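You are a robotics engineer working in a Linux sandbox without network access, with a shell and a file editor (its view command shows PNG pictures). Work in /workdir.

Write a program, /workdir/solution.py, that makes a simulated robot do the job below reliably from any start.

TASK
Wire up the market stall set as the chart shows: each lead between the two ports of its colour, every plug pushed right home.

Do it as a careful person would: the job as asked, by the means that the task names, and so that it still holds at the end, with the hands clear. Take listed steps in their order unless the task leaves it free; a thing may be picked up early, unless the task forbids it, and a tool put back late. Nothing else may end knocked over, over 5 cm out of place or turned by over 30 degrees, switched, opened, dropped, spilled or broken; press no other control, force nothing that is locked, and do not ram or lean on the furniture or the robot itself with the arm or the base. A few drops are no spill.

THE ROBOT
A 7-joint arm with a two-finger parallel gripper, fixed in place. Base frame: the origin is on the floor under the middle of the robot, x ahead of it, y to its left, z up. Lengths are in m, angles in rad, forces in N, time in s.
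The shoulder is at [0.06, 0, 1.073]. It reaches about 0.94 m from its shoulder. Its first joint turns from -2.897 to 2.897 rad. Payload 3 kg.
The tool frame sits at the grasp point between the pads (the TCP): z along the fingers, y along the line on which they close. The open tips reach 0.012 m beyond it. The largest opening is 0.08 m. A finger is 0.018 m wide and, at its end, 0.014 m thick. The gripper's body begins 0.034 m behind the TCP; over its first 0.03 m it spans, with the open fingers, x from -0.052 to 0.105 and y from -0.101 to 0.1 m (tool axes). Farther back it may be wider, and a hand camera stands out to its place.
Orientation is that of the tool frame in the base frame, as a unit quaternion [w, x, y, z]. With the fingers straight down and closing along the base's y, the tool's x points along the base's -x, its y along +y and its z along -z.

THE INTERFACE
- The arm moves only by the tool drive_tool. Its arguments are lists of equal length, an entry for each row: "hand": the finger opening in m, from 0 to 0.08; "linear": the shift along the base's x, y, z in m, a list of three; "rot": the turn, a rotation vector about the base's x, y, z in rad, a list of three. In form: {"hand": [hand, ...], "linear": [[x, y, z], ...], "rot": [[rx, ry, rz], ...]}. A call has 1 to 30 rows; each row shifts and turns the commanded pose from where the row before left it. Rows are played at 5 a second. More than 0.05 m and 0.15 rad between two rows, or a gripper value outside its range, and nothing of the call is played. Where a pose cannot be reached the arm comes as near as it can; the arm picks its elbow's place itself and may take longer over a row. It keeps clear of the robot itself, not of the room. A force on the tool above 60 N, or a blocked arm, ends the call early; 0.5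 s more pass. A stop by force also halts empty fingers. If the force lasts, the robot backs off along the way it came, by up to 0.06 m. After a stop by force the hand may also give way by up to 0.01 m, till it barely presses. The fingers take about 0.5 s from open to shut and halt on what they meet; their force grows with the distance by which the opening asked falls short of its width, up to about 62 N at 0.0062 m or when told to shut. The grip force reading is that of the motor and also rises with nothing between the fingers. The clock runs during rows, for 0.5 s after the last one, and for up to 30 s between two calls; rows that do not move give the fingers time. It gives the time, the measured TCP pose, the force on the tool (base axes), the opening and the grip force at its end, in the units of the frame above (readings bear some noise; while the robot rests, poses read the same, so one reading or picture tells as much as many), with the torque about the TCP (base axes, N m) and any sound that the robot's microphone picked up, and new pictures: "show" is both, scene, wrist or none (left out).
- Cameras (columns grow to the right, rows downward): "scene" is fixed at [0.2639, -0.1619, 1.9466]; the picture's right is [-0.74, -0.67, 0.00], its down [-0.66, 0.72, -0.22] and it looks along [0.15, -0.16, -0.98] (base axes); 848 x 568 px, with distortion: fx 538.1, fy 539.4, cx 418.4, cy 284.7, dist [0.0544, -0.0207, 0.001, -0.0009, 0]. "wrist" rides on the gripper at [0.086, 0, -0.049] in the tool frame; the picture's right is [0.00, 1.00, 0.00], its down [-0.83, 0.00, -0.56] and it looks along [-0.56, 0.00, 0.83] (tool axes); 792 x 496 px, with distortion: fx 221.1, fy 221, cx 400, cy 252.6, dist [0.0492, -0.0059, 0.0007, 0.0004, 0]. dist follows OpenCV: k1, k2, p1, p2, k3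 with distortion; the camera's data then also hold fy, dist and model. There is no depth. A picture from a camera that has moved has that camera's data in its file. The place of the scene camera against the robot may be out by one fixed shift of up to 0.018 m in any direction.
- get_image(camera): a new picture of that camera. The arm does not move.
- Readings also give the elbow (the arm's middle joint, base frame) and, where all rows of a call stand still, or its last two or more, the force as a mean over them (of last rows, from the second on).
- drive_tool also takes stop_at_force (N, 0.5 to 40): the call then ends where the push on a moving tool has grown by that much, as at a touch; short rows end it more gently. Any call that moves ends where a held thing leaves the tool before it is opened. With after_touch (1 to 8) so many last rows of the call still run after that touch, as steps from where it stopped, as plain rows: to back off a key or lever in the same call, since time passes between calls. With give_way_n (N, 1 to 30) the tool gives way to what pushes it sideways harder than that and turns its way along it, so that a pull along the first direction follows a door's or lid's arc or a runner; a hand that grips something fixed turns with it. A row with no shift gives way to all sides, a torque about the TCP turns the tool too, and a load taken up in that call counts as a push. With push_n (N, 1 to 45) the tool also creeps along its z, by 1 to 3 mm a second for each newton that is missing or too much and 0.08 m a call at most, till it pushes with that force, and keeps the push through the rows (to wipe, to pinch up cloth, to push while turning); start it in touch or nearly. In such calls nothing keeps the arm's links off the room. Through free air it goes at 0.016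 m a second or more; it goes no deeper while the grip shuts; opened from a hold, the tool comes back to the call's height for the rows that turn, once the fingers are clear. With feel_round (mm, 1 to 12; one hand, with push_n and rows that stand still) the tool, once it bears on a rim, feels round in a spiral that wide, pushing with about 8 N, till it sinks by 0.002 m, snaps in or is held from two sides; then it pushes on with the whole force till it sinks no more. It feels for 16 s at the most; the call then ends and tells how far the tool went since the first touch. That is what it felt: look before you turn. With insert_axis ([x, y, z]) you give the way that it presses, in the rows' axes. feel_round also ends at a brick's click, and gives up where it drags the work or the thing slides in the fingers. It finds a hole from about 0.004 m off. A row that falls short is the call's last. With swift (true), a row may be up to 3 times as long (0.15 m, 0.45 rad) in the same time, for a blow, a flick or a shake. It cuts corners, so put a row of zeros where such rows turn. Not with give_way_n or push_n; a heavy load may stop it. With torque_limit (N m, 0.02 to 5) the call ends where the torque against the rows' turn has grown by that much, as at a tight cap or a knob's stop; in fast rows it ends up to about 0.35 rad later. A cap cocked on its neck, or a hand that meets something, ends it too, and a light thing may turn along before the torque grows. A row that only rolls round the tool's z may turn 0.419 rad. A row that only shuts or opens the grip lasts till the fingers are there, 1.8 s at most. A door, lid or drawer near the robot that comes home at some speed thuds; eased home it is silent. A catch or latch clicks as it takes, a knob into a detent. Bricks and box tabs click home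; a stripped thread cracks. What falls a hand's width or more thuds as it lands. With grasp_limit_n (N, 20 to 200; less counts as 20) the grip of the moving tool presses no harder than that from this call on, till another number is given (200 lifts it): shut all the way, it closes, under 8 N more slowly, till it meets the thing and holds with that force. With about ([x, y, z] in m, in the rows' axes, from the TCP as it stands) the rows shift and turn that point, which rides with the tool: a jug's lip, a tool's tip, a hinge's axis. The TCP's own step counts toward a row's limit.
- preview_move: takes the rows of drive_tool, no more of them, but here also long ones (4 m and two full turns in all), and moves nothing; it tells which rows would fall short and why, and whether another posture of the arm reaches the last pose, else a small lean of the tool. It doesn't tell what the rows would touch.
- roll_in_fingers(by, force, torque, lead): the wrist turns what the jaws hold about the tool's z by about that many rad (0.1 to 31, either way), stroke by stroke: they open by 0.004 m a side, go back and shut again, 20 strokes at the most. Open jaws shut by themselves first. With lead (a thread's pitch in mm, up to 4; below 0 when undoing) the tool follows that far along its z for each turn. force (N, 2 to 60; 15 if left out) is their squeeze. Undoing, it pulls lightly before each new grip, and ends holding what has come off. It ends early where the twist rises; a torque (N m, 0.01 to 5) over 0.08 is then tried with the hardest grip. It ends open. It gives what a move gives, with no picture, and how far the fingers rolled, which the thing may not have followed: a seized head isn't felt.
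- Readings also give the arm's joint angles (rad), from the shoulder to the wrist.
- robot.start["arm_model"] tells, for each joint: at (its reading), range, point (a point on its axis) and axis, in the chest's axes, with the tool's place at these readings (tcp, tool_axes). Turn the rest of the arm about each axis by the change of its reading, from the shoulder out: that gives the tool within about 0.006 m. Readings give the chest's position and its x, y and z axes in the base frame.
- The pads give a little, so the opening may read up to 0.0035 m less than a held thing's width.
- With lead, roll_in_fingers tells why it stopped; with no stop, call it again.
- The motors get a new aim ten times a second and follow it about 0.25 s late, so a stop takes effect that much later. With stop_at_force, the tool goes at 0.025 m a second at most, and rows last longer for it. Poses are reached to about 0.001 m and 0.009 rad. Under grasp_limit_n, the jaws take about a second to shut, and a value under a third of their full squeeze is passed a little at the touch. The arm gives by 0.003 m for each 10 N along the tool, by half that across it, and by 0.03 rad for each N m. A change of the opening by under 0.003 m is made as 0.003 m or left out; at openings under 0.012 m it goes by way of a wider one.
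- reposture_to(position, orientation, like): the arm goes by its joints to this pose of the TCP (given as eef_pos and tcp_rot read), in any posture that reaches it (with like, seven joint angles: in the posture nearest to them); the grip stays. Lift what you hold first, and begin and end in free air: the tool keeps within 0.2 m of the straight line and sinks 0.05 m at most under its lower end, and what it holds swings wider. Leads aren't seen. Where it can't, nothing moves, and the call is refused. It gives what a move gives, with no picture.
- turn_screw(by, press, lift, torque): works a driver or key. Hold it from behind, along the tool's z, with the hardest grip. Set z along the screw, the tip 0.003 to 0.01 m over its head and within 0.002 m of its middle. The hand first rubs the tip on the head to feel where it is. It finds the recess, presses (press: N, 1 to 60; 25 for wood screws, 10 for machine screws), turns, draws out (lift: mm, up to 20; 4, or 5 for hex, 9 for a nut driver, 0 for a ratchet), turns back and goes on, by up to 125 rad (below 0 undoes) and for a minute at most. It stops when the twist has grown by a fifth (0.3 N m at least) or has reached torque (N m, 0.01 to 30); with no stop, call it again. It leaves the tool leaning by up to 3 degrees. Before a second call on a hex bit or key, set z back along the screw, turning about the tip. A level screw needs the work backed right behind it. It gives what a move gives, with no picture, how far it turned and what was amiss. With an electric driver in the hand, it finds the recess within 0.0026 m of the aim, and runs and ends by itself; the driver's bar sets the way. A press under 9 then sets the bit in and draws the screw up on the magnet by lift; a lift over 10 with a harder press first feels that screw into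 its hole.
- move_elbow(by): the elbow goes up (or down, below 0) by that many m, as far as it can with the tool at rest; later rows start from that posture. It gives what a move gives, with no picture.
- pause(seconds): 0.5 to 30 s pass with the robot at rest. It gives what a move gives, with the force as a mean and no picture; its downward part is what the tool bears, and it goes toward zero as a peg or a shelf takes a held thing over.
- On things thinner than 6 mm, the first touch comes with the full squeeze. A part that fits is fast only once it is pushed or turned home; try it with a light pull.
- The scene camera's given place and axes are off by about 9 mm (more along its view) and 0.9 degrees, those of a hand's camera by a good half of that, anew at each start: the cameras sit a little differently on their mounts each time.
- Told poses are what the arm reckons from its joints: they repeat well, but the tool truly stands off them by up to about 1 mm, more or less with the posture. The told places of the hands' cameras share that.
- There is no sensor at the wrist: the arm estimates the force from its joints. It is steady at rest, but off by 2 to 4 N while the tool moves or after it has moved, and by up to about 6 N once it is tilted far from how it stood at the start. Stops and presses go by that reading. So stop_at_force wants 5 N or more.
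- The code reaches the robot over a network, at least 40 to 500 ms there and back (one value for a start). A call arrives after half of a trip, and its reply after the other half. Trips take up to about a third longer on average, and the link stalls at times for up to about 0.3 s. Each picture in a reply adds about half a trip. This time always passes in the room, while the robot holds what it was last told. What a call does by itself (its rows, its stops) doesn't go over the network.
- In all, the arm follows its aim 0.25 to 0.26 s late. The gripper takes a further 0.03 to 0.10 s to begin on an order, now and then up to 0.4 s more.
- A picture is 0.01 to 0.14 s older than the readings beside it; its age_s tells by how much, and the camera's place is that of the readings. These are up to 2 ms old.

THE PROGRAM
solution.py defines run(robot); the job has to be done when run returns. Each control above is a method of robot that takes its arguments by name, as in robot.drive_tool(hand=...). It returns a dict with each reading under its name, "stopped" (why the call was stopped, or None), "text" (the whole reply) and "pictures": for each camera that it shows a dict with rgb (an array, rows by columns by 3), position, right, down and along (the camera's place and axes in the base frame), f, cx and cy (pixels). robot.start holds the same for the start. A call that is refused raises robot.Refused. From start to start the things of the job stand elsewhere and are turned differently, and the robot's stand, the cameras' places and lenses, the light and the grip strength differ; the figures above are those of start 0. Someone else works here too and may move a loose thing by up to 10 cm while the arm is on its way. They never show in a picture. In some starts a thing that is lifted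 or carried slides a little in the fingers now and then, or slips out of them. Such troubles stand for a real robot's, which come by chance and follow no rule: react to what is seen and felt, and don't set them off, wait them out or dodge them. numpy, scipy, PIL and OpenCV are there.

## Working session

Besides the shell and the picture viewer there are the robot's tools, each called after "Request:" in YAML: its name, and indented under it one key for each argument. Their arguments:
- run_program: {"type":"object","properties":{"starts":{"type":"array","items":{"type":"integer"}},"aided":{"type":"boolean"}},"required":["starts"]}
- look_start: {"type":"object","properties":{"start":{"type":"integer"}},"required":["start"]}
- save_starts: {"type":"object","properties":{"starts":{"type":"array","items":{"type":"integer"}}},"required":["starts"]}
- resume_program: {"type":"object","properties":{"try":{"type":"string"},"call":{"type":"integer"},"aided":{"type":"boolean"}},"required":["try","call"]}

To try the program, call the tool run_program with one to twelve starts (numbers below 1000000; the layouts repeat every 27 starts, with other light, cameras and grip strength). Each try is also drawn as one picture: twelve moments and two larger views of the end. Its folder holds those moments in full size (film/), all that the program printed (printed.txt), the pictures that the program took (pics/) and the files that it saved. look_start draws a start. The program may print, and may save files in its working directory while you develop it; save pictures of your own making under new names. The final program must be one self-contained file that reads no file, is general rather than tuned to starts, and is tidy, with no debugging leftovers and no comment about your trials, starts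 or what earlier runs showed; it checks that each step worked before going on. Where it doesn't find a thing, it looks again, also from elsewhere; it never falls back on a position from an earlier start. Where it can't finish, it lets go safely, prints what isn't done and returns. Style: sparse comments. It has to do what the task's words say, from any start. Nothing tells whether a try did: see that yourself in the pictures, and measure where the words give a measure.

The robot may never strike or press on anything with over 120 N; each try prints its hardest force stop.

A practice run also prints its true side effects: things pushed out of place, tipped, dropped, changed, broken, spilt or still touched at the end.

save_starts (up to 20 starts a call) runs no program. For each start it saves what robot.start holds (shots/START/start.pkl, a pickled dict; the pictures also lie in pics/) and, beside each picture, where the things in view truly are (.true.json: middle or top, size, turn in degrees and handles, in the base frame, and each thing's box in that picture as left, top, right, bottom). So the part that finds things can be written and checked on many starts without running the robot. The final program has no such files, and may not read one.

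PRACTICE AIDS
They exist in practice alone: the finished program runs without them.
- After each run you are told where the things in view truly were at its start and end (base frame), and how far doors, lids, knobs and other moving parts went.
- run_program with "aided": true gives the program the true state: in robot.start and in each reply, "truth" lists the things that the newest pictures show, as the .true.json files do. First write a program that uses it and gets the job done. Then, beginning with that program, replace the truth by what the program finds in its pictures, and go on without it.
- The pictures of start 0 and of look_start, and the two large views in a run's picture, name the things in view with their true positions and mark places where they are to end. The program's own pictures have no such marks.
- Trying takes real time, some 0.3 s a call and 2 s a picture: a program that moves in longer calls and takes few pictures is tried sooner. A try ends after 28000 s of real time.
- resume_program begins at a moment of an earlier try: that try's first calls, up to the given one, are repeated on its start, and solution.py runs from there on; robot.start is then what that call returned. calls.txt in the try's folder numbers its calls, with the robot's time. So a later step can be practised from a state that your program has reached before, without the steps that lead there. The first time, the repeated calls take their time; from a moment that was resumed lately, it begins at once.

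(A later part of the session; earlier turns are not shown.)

```bash
cd /workdir && ls && wc -l src/* && cat src/10_core* && cat src/40_arm*
```

```text
base.py
build.sh
ed.py
exp1.py
exp2.py
exp3.py
exp4.py
exp5.py
layouts.py
lib.py
m1.py
m2.py
mkexp.py
montage.py
old_60_work.py
pics
runs
s2.py
shots
show.py
solution.py
src
start0
sum.py
t1.py
t10.py
t11.py
t12.py
t13.py
t14.py
t15.py
t16.py
t17.py
t18.py
t19.py
t2.py
t20.py
t21.py
t22.py
t23.py
t24.py
t25.py
t26.py
t27.py
t28.py
t3.py
t4.py
t5.py
t6.py
t7.py
t8.py
t9.py
v.sh
viz
  216 src/10_core.py
   89 src/20_ports.py
   92 src/25_calib.py
   25 src/30_leads.py
  177 src/35_plugs.py
  164 src/40_arm.py
  179 src/50_survey.py
  137 src/60_scout.py
  170 src/65_room.py
  103 src/70_socket.py
  353 src/75_fitter.py
   58 src/80_job.py
   25 src/90_dbg.py
 1788 total
"""Wires up the stall: each lead goes between the two ports of its colour."""
import itertools
from collections import namedtuple
from functools import cached_property

import cv2
import numpy as np
from scipy.optimize import least_squares
from scipy.spatial.transform import Rotation

UP = np.array([0.0, 0.0, 1.0])

# hue and hue range in degrees, hole in square mm, plug body and nose in m, the rolls at which it goes in
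Kind = namedtuple("Kind", "hue hues hole width height nose rolls", defaults=[(0.0,)])
KINDS = {
    "orange": Kind(21, (11, 35), 143, 0.015, 0.015, 0.013),
    "blue": Kind(218, (195, 250), 103, 0.017, 0.010, 0.009),
    "green": Kind(117, (85, 165), 100, 0.017, 0.010, 0.009),
    "yellow": Kind(45, (35, 72), 143, 0.015, 0.015, 0.013),
    "red": Kind(0, (-30, 11), 48, 0.012, 0.012, 0.010, (0.0, 0.3, -0.3, 0.45, -0.45, 0.58, -0.58)),
}
# the chart's devices and their ports, from left to right
CHART = {"drawer": ["orange"], "printer": ["orange", "blue"], "till": ["blue", "green", "yellow"],
         "reader": ["green"], "modem": ["yellow", "red"], "battery": ["red"]}
SCREWED_DOWN = ("printer", "reader", "modem")
PORT_PITCH = 0.06
BODY = 0.028
CABLE = 0.004
BEVEL = 0.0006
PORT_HEIGHT = 0.040
SEAT_GAP = 0.0013
LEAD_LENGTH = 0.41

# the fingers' lean, their place ahead of the body's rear end and above its underside, and the plug's roll
Hold = namedtuple("Hold", "tilt along lift roll", defaults=[0.0014, 0.0])
TABLE_HOLDS = [Hold(0.55, 0.001), Hold(0.585, -0.004)]
PRESS_HOLDS = [Hold(0.78, -0.001, -0.004), *TABLE_HOLDS]
SPARE_OPENING = 0.007
PAD_GIVE = 0.0013
FIRM_PUSH = 25
CARRY_HEIGHT = 0.075
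SAFE_HEIGHT = 0.32
# how far a device may be left from where it stood
MOST_SHIFT = 0.042
MOST_SWING = np.radians(25)


class Stuck(Exception):
    pass


# ---------------------------------------------------------------- geometry

def heading(yaw):
    return np.array([np.cos(yaw), np.sin(yaw), 0.0])


def bearing(v):
    return float(np.arctan2(v[1], v[0]))


def wrap(angle, period=2 * np.pi):
    return (angle + period / 2) % period - period / 2


def turn(rotvec):
    return cv2.Rodrigues(np.asarray(rotvec, float))[0]


def spin_between(axes, goal_axes):
    return Rotation.from_matrix(goal_axes @ axes.T).as_rotvec()


def frame(yaw, pitch=0.0, roll=0.0):
    """Columns: ahead, left, up. Positive pitch dips the nose."""
    return turn([0, 0, yaw]) @ turn([0, pitch, 0]) @ turn([roll, 0, 0])


def tool_axes(yaw, tilt, roll=0.0):
    """Fingers down, leaning ahead by tilt, with the camera behind them."""
    return frame(yaw, 0.0, roll) @ turn([0, np.pi - tilt, 0])


def box_gap(points, box):
    """Least distance from the points to a box given by two corners; below zero inside it."""
    out = np.maximum(np.subtract(box[0], points), np.subtract(points, box[1]))
    return (np.linalg.norm(np.maximum(out, 0), axis=-1) + np.minimum(out.max(-1), 0)).min()


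def lattice(*ticks):
    return np.array(list(itertools.product(*ticks)), float)


def sample(image, uv):
    uv = np.asarray(uv, np.float32)
    flat = uv.reshape(-1, 2)
    padded = np.zeros((-(-max(len(flat), 1) // 256) * 256, 2), np.float32)
    padded[:len(flat)] = flat
    out = cv2.remap(image, padded.reshape(-1, 256, 2), None, cv2.INTER_LINEAR)
    return out.reshape((-1,) + image.shape[2:])[:len(flat)].reshape(uv.shape[:-1] + image.shape[2:])


def disc(radius):
    return cv2.getStructuringElement(cv2.MORPH_ELLIPSE, (2 * radius + 1, 2 * radius + 1))


# ---------------------------------------------------------------- camera

class Lens:
    """What is learnt about the wrist camera: its error on the mount and its colour cast."""

    def __init__(self):
        self.error = np.zeros(6)
        self.white = None


class View:
    def __init__(self, picture, lens):
        self.lens = lens
        self.rgb = np.asarray(picture["rgb"], np.uint8)
        self.told_place = np.array(picture["position"], float)
        axes = np.column_stack([picture["right"], picture["down"], picture["along"]])
        self.told_axes = Rotation.from_matrix(axes).as_matrix()
        self.focal = np.array([picture["f"], picture.get("fy", picture["f"])], float)
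        self.middle = np.array([picture["cx"], picture["cy"]], float)
        self.dist = np.array(picture.get("dist", np.zeros(5)), float)

    @property
    def place(self):
        return self.told_place + self.told_axes @ self.lens.error[:3]

    @property
    def axes(self):
        return self.told_axes @ turn(self.lens.error[3:])

    def distort(self, n):
        k1, k2, p1, p2, k3 = self.dist
        x, y = n[..., 0], n[..., 1]
        r2 = np.minimum(x * x + y * y, 6.0)
        gain = 1 + r2 * (k1 + r2 * (k2 + r2 * k3))
        return np.stack([x * gain + 2 * p1 * x * y + p2 * (r2 + 2 * x * x),
                         y * gain + p1 * (r2 + 2 * y * y) + 2 * p2 * x * y], -1)

    def to_pixels(self, n):
        return self.distort(n) * self.focal + self.middle

    def to_plane(self, uv):
        target = (np.asarray(uv, float) - self.middle) / self.focal
        n = target.copy()
        for _ in range(10):
            n += 0.9 * (target - self.distort(n))
        return n

    def project(self, points):
        c = (points - self.place) @ self.axes
        return self.to_pixels(np.clip(c[..., :2] / np.maximum(c[..., 2:], 1e-4), -9, 9))

    def rays(self, uv):
        n = self.to_plane(uv)
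        return np.concatenate([n, np.ones_like(n[..., :1])], -1) @ self.axes.T

    def on_level(self, uv, z):
        d = self.rays(uv)
        return self.place + d * (z - self.place[2]) / np.minimum(d[..., 2:], -1e-3)

    def shows(self, uv, margin=2):
        size = np.array(self.rgb.shape[1::-1])
        return np.all((uv > margin) & (uv < size - 1 - margin), -1)

    @cached_property
    def hsv(self):
        rgb = cv2.GaussianBlur(np.float32(self.rgb), (0, 0), 0.6)
        white = grey_of(self.rgb) if self.lens.white is None else self.lens.white
        hsv = cv2.cvtColor(rgb * np.float32(white.mean() / white / 255), cv2.COLOR_RGB2HSV)
        hsv[..., 0] = (hsv[..., 0] + 60) % 360 - 60
        return hsv

    def mask(self, hues, saturation=0.33, fringe=3):
        """Pixels of these hues, without the dim fringe that blur and reflections add."""
        h, s, v = np.moveaxis(self.hsv, -1, 0)
        strong = s * v > np.maximum(0.1, 0.42 * cv2.dilate(s * v, disc(fringe)))
        return np.uint8((h >= hues[0]) & (h < hues[1]) & (s > saturation) & strong)

    @cached_property
    def leads(self):
        return {colour: np.float32(self.mask(kind.hues)) for colour, kind in KINDS.items()}

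    def tint(self, colour, around):
        """1 for the colour as it looks among the given pixels, 0 for any shade of grey."""
        low, high = np.maximum(around.min(0), 0).astype(int), np.maximum(around.max(0), 0).astype(int) + 1
        part = np.s_[low[1]:high[1], low[0]:high[0]]
        pixels = self.rgb[part][self.leads[colour][part] > 0]
        if len(pixels) < 10:
            return np.zeros(self.rgb.shape[:2], np.float32)
        return contrast(self.rgb, np.median(pixels, 0), self.lens.white)


def contrast(rgb, colour, ground):
    weights = colour - ground * (colour @ ground) / (ground @ ground)
    return np.float32(rgb) @ np.float32(weights / max(weights @ colour, 1.0))


def grey_of(rgb):
    """The commonest pale tint in a picture, which is that of the table."""
    px = rgb[::4, ::4].reshape(-1, 3).astype(float)
    px = px[(px.min(1) > 0.7 * px.max(1)) & (px.min(1) > 70) & (px.max(1) < 250)]
    if len(px) < 100:
        return np.ones(3)
    tint = px / px.mean(1, keepdims=True)
    grey = np.median(tint, 0)
    for _ in range(4):
        gap = np.linalg.norm(tint - grey, axis=1)
        grey = tint[gap <= np.percentile(gap, 40)].mean(0)
    return grey


# ---------------------------------------------------------------- arm

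def hand_points():
    """Points on the hand in the tool frame: its body with rounded ends, the box in front, camera and flange."""
    across = np.linspace(-0.101, 0.101, 102)
    half = np.interp(np.abs(across), [0.088, 0.097, 0.101], [0.02, 0.016, 0.01])
    ring = [0.05 * heading(angle) - depth * UP for angle in np.arange(12) * np.pi / 6 for depth in (0.12, 0.2)]
    return np.concatenate(
        [np.column_stack([side * half, across, np.full(102, z)]) for side in (-1, 1) for z in (-0.038, -0.07, -0.1)]
        + [lattice((-0.053, -0.04), (-0.016, 0, 0.016), (-0.047, -0.066, -0.085)),
           lattice((0.08, 0.088, 0.096), np.linspace(-0.018, 0.018, 5), (-0.051,)),
           lattice((0.111,), np.linspace(-0.018, 0.018, 5), (-0.07,)), ring])


def finger_points(opening):
    across = opening / 2 + np.array([0, 0.007, 0.014])
    return lattice((-0.009, 0, 0.009), np.r_[across, -across], (0.012, 0.002))


def finger_drop(tilt):
    """How far the lowest corner of a finger lies below the TCP."""
    return 0.009 * abs(np.sin(tilt)) + 0.012 * np.cos(tilt)


HAND = hand_points()


class Arm:
    def __init__(self, robot):
        self.robot = robot
        self.lens = Lens()
        self.sounds = []
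        self.stall, self.carried = None, np.zeros((0, 3))
        self.note(robot.start)
        self.aim, self.aim_axes = self.place, self.axes
        self.hand = min(0.08, self.width)
        model = robot.start["arm_model"]
        shoulder, elbow, wrist = (np.array(model["point"][i]) for i in (1, 3, 5))
        self.shoulder = shoulder + robot.start["chest position"]
        self.span = np.linalg.norm(elbow - shoulder) + np.linalg.norm(wrist - elbow)
        self.wrist_back = abs((wrist - model["tcp"]) @ model["axis"][6])
        self.wrist_out = np.linalg.norm(np.cross(wrist - model["tcp"], model["axis"][6]))

    def note(self, reply):
        self.reply = reply
        self.place = np.array(reply["eef_pos"], float)
        w, x, y, z = reply["tcp_rot"]
        self.axes = Rotation.from_quat([x, y, z, w]).as_matrix()
        self.width = reply["gripper_width"]
        self.force = np.array(reply.get("mean force", reply["wrist_force"]), float)
        picture = (reply.get("pictures") or {}).get("wrist")
        self.view = View(picture, self.lens) if picture else None
        if reply.get("heard"):
            self.sounds.append(str(reply["heard"]))
        LOG.append(reply)  #DBG

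    def heard(self, sound):
        return any(sound in words for words in self.sounds)

    def reach_left(self, place, axes):
        x, y, z = (place - self.shoulder) @ axes
        return self.span - np.hypot(z - self.wrist_back, np.hypot(x, y) - self.wrist_out)

    def within_reach(self, place, axes):
        while self.reach_left(place, axes) < 0.015:
            place = place - 0.01 * heading(bearing(place - self.shoulder))
        return place

    def easy_tilt(self, place, tilt):
        """Near the shoulder the wrist cannot lean the fingers far ahead."""
        return min(tilt, max(0.1, 2.2 * (np.linalg.norm((place - self.shoulder)[:2]) - 0.36)))

    def clearance(self, place, axes):
        points = np.r_[HAND, finger_points(max(self.hand, self.width)), finger_points(self.hand), self.carried]
        return self.stall.clearance(place + points @ axes.T) if self.stall else 1.0

    def poses_along(self, waypoints, step=0.012, swing=0.1, start=None):
        place, axes = start or (self.aim, self.aim_axes)
        for goal, goal_axes in waypoints:
            shift, spin = goal - place, spin_between(axes, goal_axes)
            count = int(max(np.linalg.norm(shift) / step, np.linalg.norm(spin) / swing)) + 1
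            for share in np.arange(1, count + 1) / count:
                yield place + share * shift, turn(share * spin) @ axes
            place, axes = goal, goal_axes

    def is_clear(self, waypoints, margin):
        return all(self.clearance(*pose) >= margin for pose in self.poses_along(waypoints))

    def paced(self, waypoints, step, swing):
        """A pose for each row; they lie closer together where the hand is near a device."""
        last = (self.aim, self.aim_axes)
        for pose in self.poses_along(waypoints, step, swing):
            near = min(self.clearance(*pose), self.clearance(*last) + 0.006) < 0.011
            yield from self.poses_along([pose], 0.005, 0.04, last) if near else [pose]
            last = pose

    def rows_through(self, poses):
        """The robot takes rows to four decimals, so they are rounded such that they still add up."""
        poses = [(self.aim, self.aim_axes), *poses]
        rows = [np.r_[b[0] - a[0], spin_between(a[1], b[1])] for a, b in zip(poses, poses[1:])]
        return np.diff(np.round(np.cumsum([np.zeros(6), *rows], 0), 4), axis=0).round(4)

    def can_follow(self, waypoints):
        rows = self.rows_through(self.poses_along(waypoints, 1.0, 2.0))
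        try:
            text = self.robot.preview_move(hand=[self.hand] * len(rows), linear=rows[:, :3].tolist(),
                                           rot=rows[:, 3:].tolist())["text"]
        except self.robot.Refused:
            return False
        dbg("   preview", text[:200])  #DBG
        return "short" not in text

    def follow(self, waypoints, hand=None, step=0.04, swing=0.14, rest=0, look=False, **options):
        """Drives through the waypoints; False if the robot stopped or fell short."""
        if hand is not None:
            self.hand = round(float(hand), 4)
        rows = np.r_[self.rows_through(self.paced(waypoints, step, swing)), np.zeros((max(rest, 2 * look), 6))]
        while len(rows):
            part, rows = rows[:30], rows[30:]
            show = {"show": "wrist"} if look and not len(rows) else {}
            self.note(self.robot.drive_tool(hand=[self.hand] * len(part), linear=part[:, :3].tolist(),
                                            rot=part[:, 3:].tolist(), **show, **options))
            dbg_move(self, waypoints, options)  #DBG
            cut_short = bool(self.reply["stopped"]) or "out of reach" in self.reply["text"]
            if cut_short or "push_n" in options:
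                self.aim, self.aim_axes, self.view = self.place, self.axes, None
                return not cut_short
            for row in part:
                self.aim, self.aim_axes = self.aim + row[:3], turn(row[3:]) @ self.aim_axes
        # A stop leaves the robot's own aim unknown; at rest in free air it shows again.
        if look and np.linalg.norm(spin_between(self.aim_axes, self.axes)) > 0.009:
            self.aim_axes = self.axes
        if look and np.linalg.norm(self.aim - self.place) > 0.002:
            self.aim = self.place
        return True

    def go(self, place=None, axes=None, **options):
        return self.follow([(self.aim if place is None else place, self.aim_axes if axes is None else axes)], **options)

    def look(self, place=None, axes=None, **options):
        self.go(place, axes, look=True, **options)
        return self.picture()

    def picture(self):
        if self.view is None:
            pictures = self.robot.get_image(camera="wrist")["pictures"]
            self.view = View(pictures["wrist"], self.lens)
            LOG.append(dict(self.reply, pictures=pictures))  #DBG
            dbg("   #%d P image" % (len(LOG) - 1))  #DBG
        return self.view

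    def unwind(self, place):
        """Goes by the joints to a place in free air, ending with the elbow up and the wrist straight."""
        azimuth = bearing(place - self.shoulder)
        x, y, z, w = Rotation.from_matrix(tool_axes(azimuth, 0.0)).as_quat()
        try:
            self.note(self.robot.reposture_to(position=place.tolist(), orientation=[w, x, y, z],
                                              like=[azimuth, 0.0, 0.0, 2.1, 0.0, 1.0, 0.0]))
        except self.robot.Refused:
            return
        dbg("   #%d unwound" % (len(LOG) - 1), self.reply["joint angles"])  #DBG
        self.aim, self.aim_axes = self.place, self.axes
```

```bash
cd /workdir && cat src/60_* src/65_*
```

```text
# ---------------------------------------------------------------- moving and looking

class Scout:
    """Moves the hand about the stall and keeps track of what is loose there."""

    def __init__(self, arm, stall):
        self.arm, self.stall = arm, stall
        self.lying, self.steep_view = [], None

    def route(self, place, axes):
        """Waypoints to a pose that keep above the leads and off the devices."""
        arm, stall = self.arm, self.stall
        ends = [(arm.aim, arm.aim_axes), (place, axes)]
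        needed = min(0.012, *(arm.clearance(*end) - 0.002 for end in ends))
        for front in (1.0, -0.06, -0.1, -0.15, -0.22):
            route = []
            for end, end_axes in ends:
                ahead, left, up = stall.local(end)
                route.append((stall.at(min(ahead, front), left, max(up, CARRY_HEIGHT)), end_axes))
            route.append(ends[1])
            if arm.is_clear(route, needed):
                break
        return route

    def unwind(self, towards):
        """Rises, with whatever lean the wrist allows, and takes up an easy posture again."""
        arm, stall = self.arm, self.stall
        start, end = (stall.at(min(p[0], -0.17), p[1], SAFE_HEIGHT) for p in map(stall.local, (arm.aim, towards)))
        for tilt in (0.75, 0.2, 1.1):
            axes = tool_axes(bearing(start - arm.shoulder), tilt)
            arm.follow(self.route(arm.within_reach(start, axes), axes))
            if stall.local(arm.place)[2] > 0.22:
                return arm.unwind(arm.within_reach(end, tool_axes(0.0, 0.0)))

    def travel(self, place, axes, **options):
        if self.arm.follow(self.route(place, axes), **options):
            return True
        self.unwind(place)
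        return self.arm.follow(self.route(place, axes), **options)

    def look_from(self, place, yaw, tilt, hand=0.03):
        axes = tool_axes(yaw, self.arm.easy_tilt(place, tilt))
        place = self.arm.within_reach(place, axes)
        while self.arm.clearance(place, axes) < 0.02:
            place = place - 0.01 * self.stall.axes[:, 0]
        self.travel(place, axes, hand=hand, look=True)
        return self.arm.picture()

    def note_plugs(self, view, left):
        stall = self.stall
        ahead, side = np.mgrid[-0.34:0.02:0.001, left - 0.22:left + 0.22:0.001]
        plugs = spot_plugs(view, stall.origin + np.stack([ahead, side, 0 * side], -1) @ stall.axes.T)

        def in_view(plug):
            sight = plug.place + np.outer(np.linspace(0, 0.5, 30), view.place - plug.place)
            return (abs(stall.local(plug.place)[1] - left) < 0.19 and view.shows(view.project(plug.corners())).all()
                    and stall.clearance(sight) > 0.002)

        plugs = list(filter(in_view, plugs))
        kept = [p for p in self.lying if not in_view(p) and not any(q.is_at(p) for q in plugs)]
        self.lying = []
        for colour in KINDS:
            known = [plug for plug in plugs + kept if plug.colour == colour]
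            self.lying += sorted(known, key=lambda plug: plug.match < 0.7)[:len(stall.free(colour))]
        dbg("  plugs", *["%s%s %.0f m%.2f" % (p.colour[0], np.round(stall.local(p.place)[:2] * 1e3), np.degrees(wrap(p.yaw - stall.yaw)), p.match) for p in plugs])  #DBG

    def look_down(self, point, height=0.115):
        """Takes a steep view of a point on the table and notes the plugs that it shows."""
        stall = self.stall
        place = np.r_[point[:2], stall.level + height] - 0.015 * stall.axes[:, 0]
        self.steep_view = self.look_from(place, stall.yaw, 0.05)
        self.note_plugs(self.steep_view, stall.local(point)[1])

    def sweep(self, enough, sides=(0.33, 0.0, -0.33), ahead=-0.17):
        if self.stall.local(self.arm.aim)[1] < 0:
            sides = sides[::-1]
        for side in sides:
            if not enough():
                self.look_down(self.stall.at(ahead, side, 0), height=0.16)

    def likely_place(self, port):
        """Where a loose port was last seen, or else a place past its end of the row."""
        if port.place is not None:
            return port.place
        return self.stall.ports[1].at(0, 0.13) if port.device == "drawer" else self.stall.ports[-2].at(0, -0.11)

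    def place_loose(self, port, patches, sightings):
        """Takes the pose of a loose device from its port's patches, if there are enough of them."""
        stall = self.stall
        others = [other.place for other in stall.ports if other.device != port.device and other.place is not None]
        for group in group_patches(patches, stall.level):
            place = group[0]["pose"][:3]
            if (len(group) >= sightings and np.linalg.norm(place - self.likely_place(port)) < 0.18
                    and np.linalg.norm(others - place, axis=1).min() > 0.04 and unlikeness(group, port.colour) < 20):
                pose = adjust([group], self.arm.lens)[0]
                if abs(pose[2] - stall.level - PORT_HEIGHT) < 0.004:
                    stall.put(port, pose[:3], pose[3])
                    dbg("loose", port.colour, len(group), np.round(stall.local(port.place) * 1e3, 1), np.degrees(port.yaw - stall.yaw))  #DBG
                    return True
        return False

    def look_at_port(self, port):
        patches = []
        for swing, back in ((0.4, 0.07), (-0.3, 0.07), (0.0, 0.16), (0.5, 0.12), (-0.5, 0.12), (0.15, 0.08)):
            yaw = port.yaw + swing
            place = self.likely_place(port) + 0.06 * UP - (back + 0.08 * (port.place is None)) * heading(yaw)
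            patches += find_patches(self.look_from(place, yaw, 0.45, hand=0.08))
            if self.place_loose(port, patches, 2):
                return True
            self.place_loose(port, patches, 1)
        return False

    def look_at_battery(self):
        """Finds the battery by its handle, which shows even when the modem hides its port."""
        modem, port = self.stall.ports[-2:]
        for side, back in ((-0.14, 0.05), (-0.2, 0.1), (-0.07, 0.1)):
            view = self.look_from(modem.at(-back, side, 0.3), self.stall.yaw, 0.1, hand=0.08)
            found = find_handle(view, self.stall, modem.at(0.12, -0.14))
            if found:
                self.stall.put(port, found.place, found.yaw)
                return True
        return False

    def look_at_seat(self, port, left):
        return self.look_from(port.at(-0.04, left, 0.1), self.stall.yaw, 0.2, hand=0.06)

    def seated(self, port, views):
        """The plug that the views show in a port, and how far it stands out."""
        patch, plug = fit_seated(port, views)
        face = patch.place if patch.match > 0.6 else port.place
        if port.device not in SCREWED_DOWN and np.linalg.norm(face - port.place) > 0.0015:
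            self.stall.put(port, np.r_[face[:2], port.place[2]], port.yaw)
        gap = (face - plug.at(BODY)) @ port.axes[:, 0]
        dbg("  seat", port.colour, "%.1f m%.2f %.2f" % (gap * 1e3, plug.match, patch.match), np.round(port.local(plug.at(BODY)) * 1e3, 1))  #DBG
        return (plug, gap) if plug.match > 0.55 else (None, np.inf)


# ---------------------------------------------------------------- making room

def hold_pose(plug, hold):
    """The tool's pose when it holds a plug in this way."""
    axes = frame(*plug.angles[:2], hold.roll)
    above = hold.lift + finger_drop(hold.tilt) - plug.kind.height / 2
    return plug.at(hold.along) + above * axes[:, 2], axes @ tool_axes(0.0, hold.tilt)


def best_hold(arm, port, holds, out=0.0, supposed=None, enough=0.005):
    """The first hold that leaves the hand enough room with the plug so far out, or the best; and that room."""
    def room(hold):
        place, axes = hold_pose(Plug(port.colour, port.at(-BODY / 2 - out), [port.yaw, 0, 0]), hold)
        hand = place + HAND @ axes.T
        swept = np.concatenate([hand - back * port.axes[:, 0] for back in (0, 0.02, 0.05)])
        return min(arm.stall.clearance(swept, supposed), hand[:, 2].min() - arm.stall.level - CABLE,
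                   arm.reach_left(place, axes) - 0.004, enough)

    best = (-np.inf, None)
    for hold, roll in itertools.product(holds, KINDS[port.colour].rolls):
        if best[0] < enough:
            hold = hold._replace(roll=roll)
            best = max(best, (room(hold), hold))
    return best[::-1]


def has_room(arm, port, margin, supposed=None):
    """Whether a plug can be set into the port and then pressed home."""
    return all(best_hold(arm, port, holds, out, supposed, margin)[1] >= margin
               for holds, out in ((TABLE_HOLDS, 0.003), (PRESS_HOLDS, 0.0)))


def middle_of(device):
    return np.mean(BODIES[device][0], 0) * [1, 1, 0]


def shifted(port, shift, swing):
    """A lone port after its device has been shifted, and turned about its middle."""
    middle = middle_of(port.device)
    return port.moved(port.at(*middle) + shift - frame(port.yaw + swing) @ middle, port.yaw + swing)


class LooseEnd:
    """The drawer or the battery, which may stand so that the hand cannot get at its port or its neighbour's."""

    def __init__(self, scout, port, neighbour):
        self.scout, self.arm, self.stall = scout, scout.arm, scout.stall
        self.port, self.neighbour, self.first = port, neighbour, port.moved(port.place)
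        self.middle = middle_of(port.device)

    def offset(self, pose):
        return pose.at(*self.middle) - self.first.at(*self.middle), wrap(pose.yaw - self.first.yaw)

    def in_place(self, pose):
        shift, swing = self.offset(pose)
        return np.linalg.norm(shift) < MOST_SHIFT and abs(swing) < MOST_SWING

    def outline(self, pose):
        low, high = BODIES[pose.device][0]
        ticks = [np.linspace(low[i], high[i], 15) for i in (0, 1)]
        return pose.place + lattice(*ticks, [0.002 - PORT_HEIGHT]) @ pose.axes.T

    def gap_to_others(self, points):
        return self.stall.clearance(points, self.port.moved(None))

    def would_do(self, pose, margin):
        free = [pose] * (not self.port.filled) + [self.neighbour] * (not self.neighbour.filled)
        return all(has_room(self.arm, port, margin, pose) for port in free)

    def plan_push(self):
        """The least push on its face that makes room: the fingers' way and where it leaves the port."""
        port = self.port
        low, high = BODIES[port.device][0]
        places = np.linspace(low[1] + 0.024, high[1] - 0.024, 5)
        for way, slant, left in lattice(np.arange(0.006, 0.04, 0.004), (0, -0.45, 0.45), places):
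            # A box on its four corners slides along the push and turns with its moment.
            shift, contact = way * heading(slant), np.array([0, left, 0.025])
            swing = np.cross(contact - self.middle, shift)[2] / np.sum((low - self.middle)[:2] ** 2)
            pose = shifted(port, port.axes @ shift, swing)
            if (not self.in_place(pose) or self.gap_to_others(self.outline(pose)) < 0.003
                    or (port.filled and abs(left) < 0.04)):
                continue
            path = [(at.at(*contact + [ahead, 0, 0]), tool_axes(at.yaw, 0.7))
                    for at, ahead in ((port, -0.035), (port, -0.012), (pose, -0.011), (pose, -0.03))]
            if (all(self.gap_to_others(place + HAND @ axes.T) > 0.005 and self.arm.reach_left(place, axes) > 0.01
                    for place, axes in path) and self.would_do(pose, 0.007)):
                dbg("push", port.device, way, slant, left, np.degrees(swing))  #DBG
                return path, pose
        return None

    def push(self, path, pose):
        arm, port = self.arm, self.port
        if not self.scout.travel(*path[0], hand=0.0):
            return
        if arm.follow(path[1:], step=0.005, stop_at_force=40):
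            self.stall.put(port, pose.place, pose.yaw)
        else:
            arm.go(arm.aim - 0.03 * port.axes[:, 0], step=0.01)
        if port.filled:
            self.scout.seated(port, [self.scout.look_at_seat(port, left) for left in (0.03, -0.07)])
        else:
            self.scout.look_at_port(port)

    def plan_slide(self):
        """The least move of the battery by its handle, sideways first, that makes room."""
        axes = self.stall.axes
        moves = lattice(np.arange(-8, 8) * 0.01, np.arange(-9, 1) * 0.01, np.arange(-4, 11) * 0.07)
        effort = np.column_stack([np.hypot(moves[:, 0], moves[:, 1]) / MOST_SHIFT, np.abs(moves[:, 2]) / MOST_SWING])
        for ahead, left, swing in moves[np.argsort(np.linalg.norm(effort, 3, axis=1))]:
            pose = shifted(self.port, axes @ [ahead, left, 0], swing)
            outline = self.outline(pose)
            behind, beside, _ = np.abs(self.neighbour.local(outline)).max(0)
            astray = (shifted(pose, axes @ [error, 0.008, 0], 0) for error in (0.008, -0.008))
            if (behind < 0.29 and beside < 0.34 and self.gap_to_others(outline) > 0.01
                    and all(self.would_do(other, 0.005) for other in astray)):
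                dbg("slide", ahead, left, np.degrees(swing))  #DBG
                return [shifted(self.port, axes @ [0, left, 0], swing), pose]
        return None

    def slide(self, poses):
        """Slides the battery by its handle through the given poses of its port."""
        arm, port = self.arm, self.port

        def at_handle(pose, rise=0.0):
            return pose.at(*HANDLE) + rise * UP, tool_axes(pose.yaw, 0.42) @ turn([0, 0, -np.pi / 2])

        def above(place, axes):
            return [(place - 0.06 * axes[:, 2], axes), (place + 0.13 * UP - 0.1 * self.stall.axes[:, 0], axes)]

        place, axes = at_handle(port)
        way_in = above(place, axes)[::-1]
        if not arm.can_follow(way_in + [at_handle(pose) for pose in [port] + poses]):
            self.scout.unwind(place)
        if arm.follow(way_in, hand=0.045) and arm.go(place, step=0.01, stop_at_force=10):
            arm.go(hand=0.0, rest=3)
            if 0.01 < arm.width < 0.022:
                # Bearing part of its weight keeps it from tipping.
                arm.follow([at_handle(pose, 0.006) for pose in [port] + poses], step=0.004, swing=0.035, rest=2)
                yaw = bearing(np.cross(UP, arm.axes[:, 0]))
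                self.stall.put(port, np.r_[(arm.place - frame(yaw) @ HANDLE)[:2], port.place[2]], yaw)
                arm.go(np.r_[arm.place[:2], place[2]], arm.axes, step=0.002)
            arm.go(hand=0.045, rest=2)
        arm.follow(above(arm.aim, arm.aim_axes) + [(self.neighbour.at(-0.1, -0.14, 0.24), tool_axes(port.yaw, 0.1))])

    def make_room(self):
        """Moves it as little as it takes; False if it was left as it stood."""
        for tries in range(3):
            if self.would_do(self.port, 0.003):
                return tries > 0
            if plan := self.plan_push():
                self.push(*plan)
            elif self.port.device == "battery" and self.scout.look_at_battery():
                if poses := self.plan_slide():
                    self.slide(poses)
                self.scout.look_at_port(self.port)
            else:
                return tries > 0
        return True

    def put_back(self):
        """Brings the battery back near its first pose, if it had to go far."""
        for _ in range(3):
            if self.in_place(self.port) or not self.scout.look_at_battery():
                return
            shift, swing = self.offset(self.port)
            shift *= min(1, 0.7 * MOST_SHIFT / max(np.linalg.norm(shift), 1e-6))
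            self.slide([shifted(self.first, shift, np.clip(swing, -0.75 * MOST_SWING, 0.75 * MOST_SWING))])
            self.scout.look_at_battery()
```

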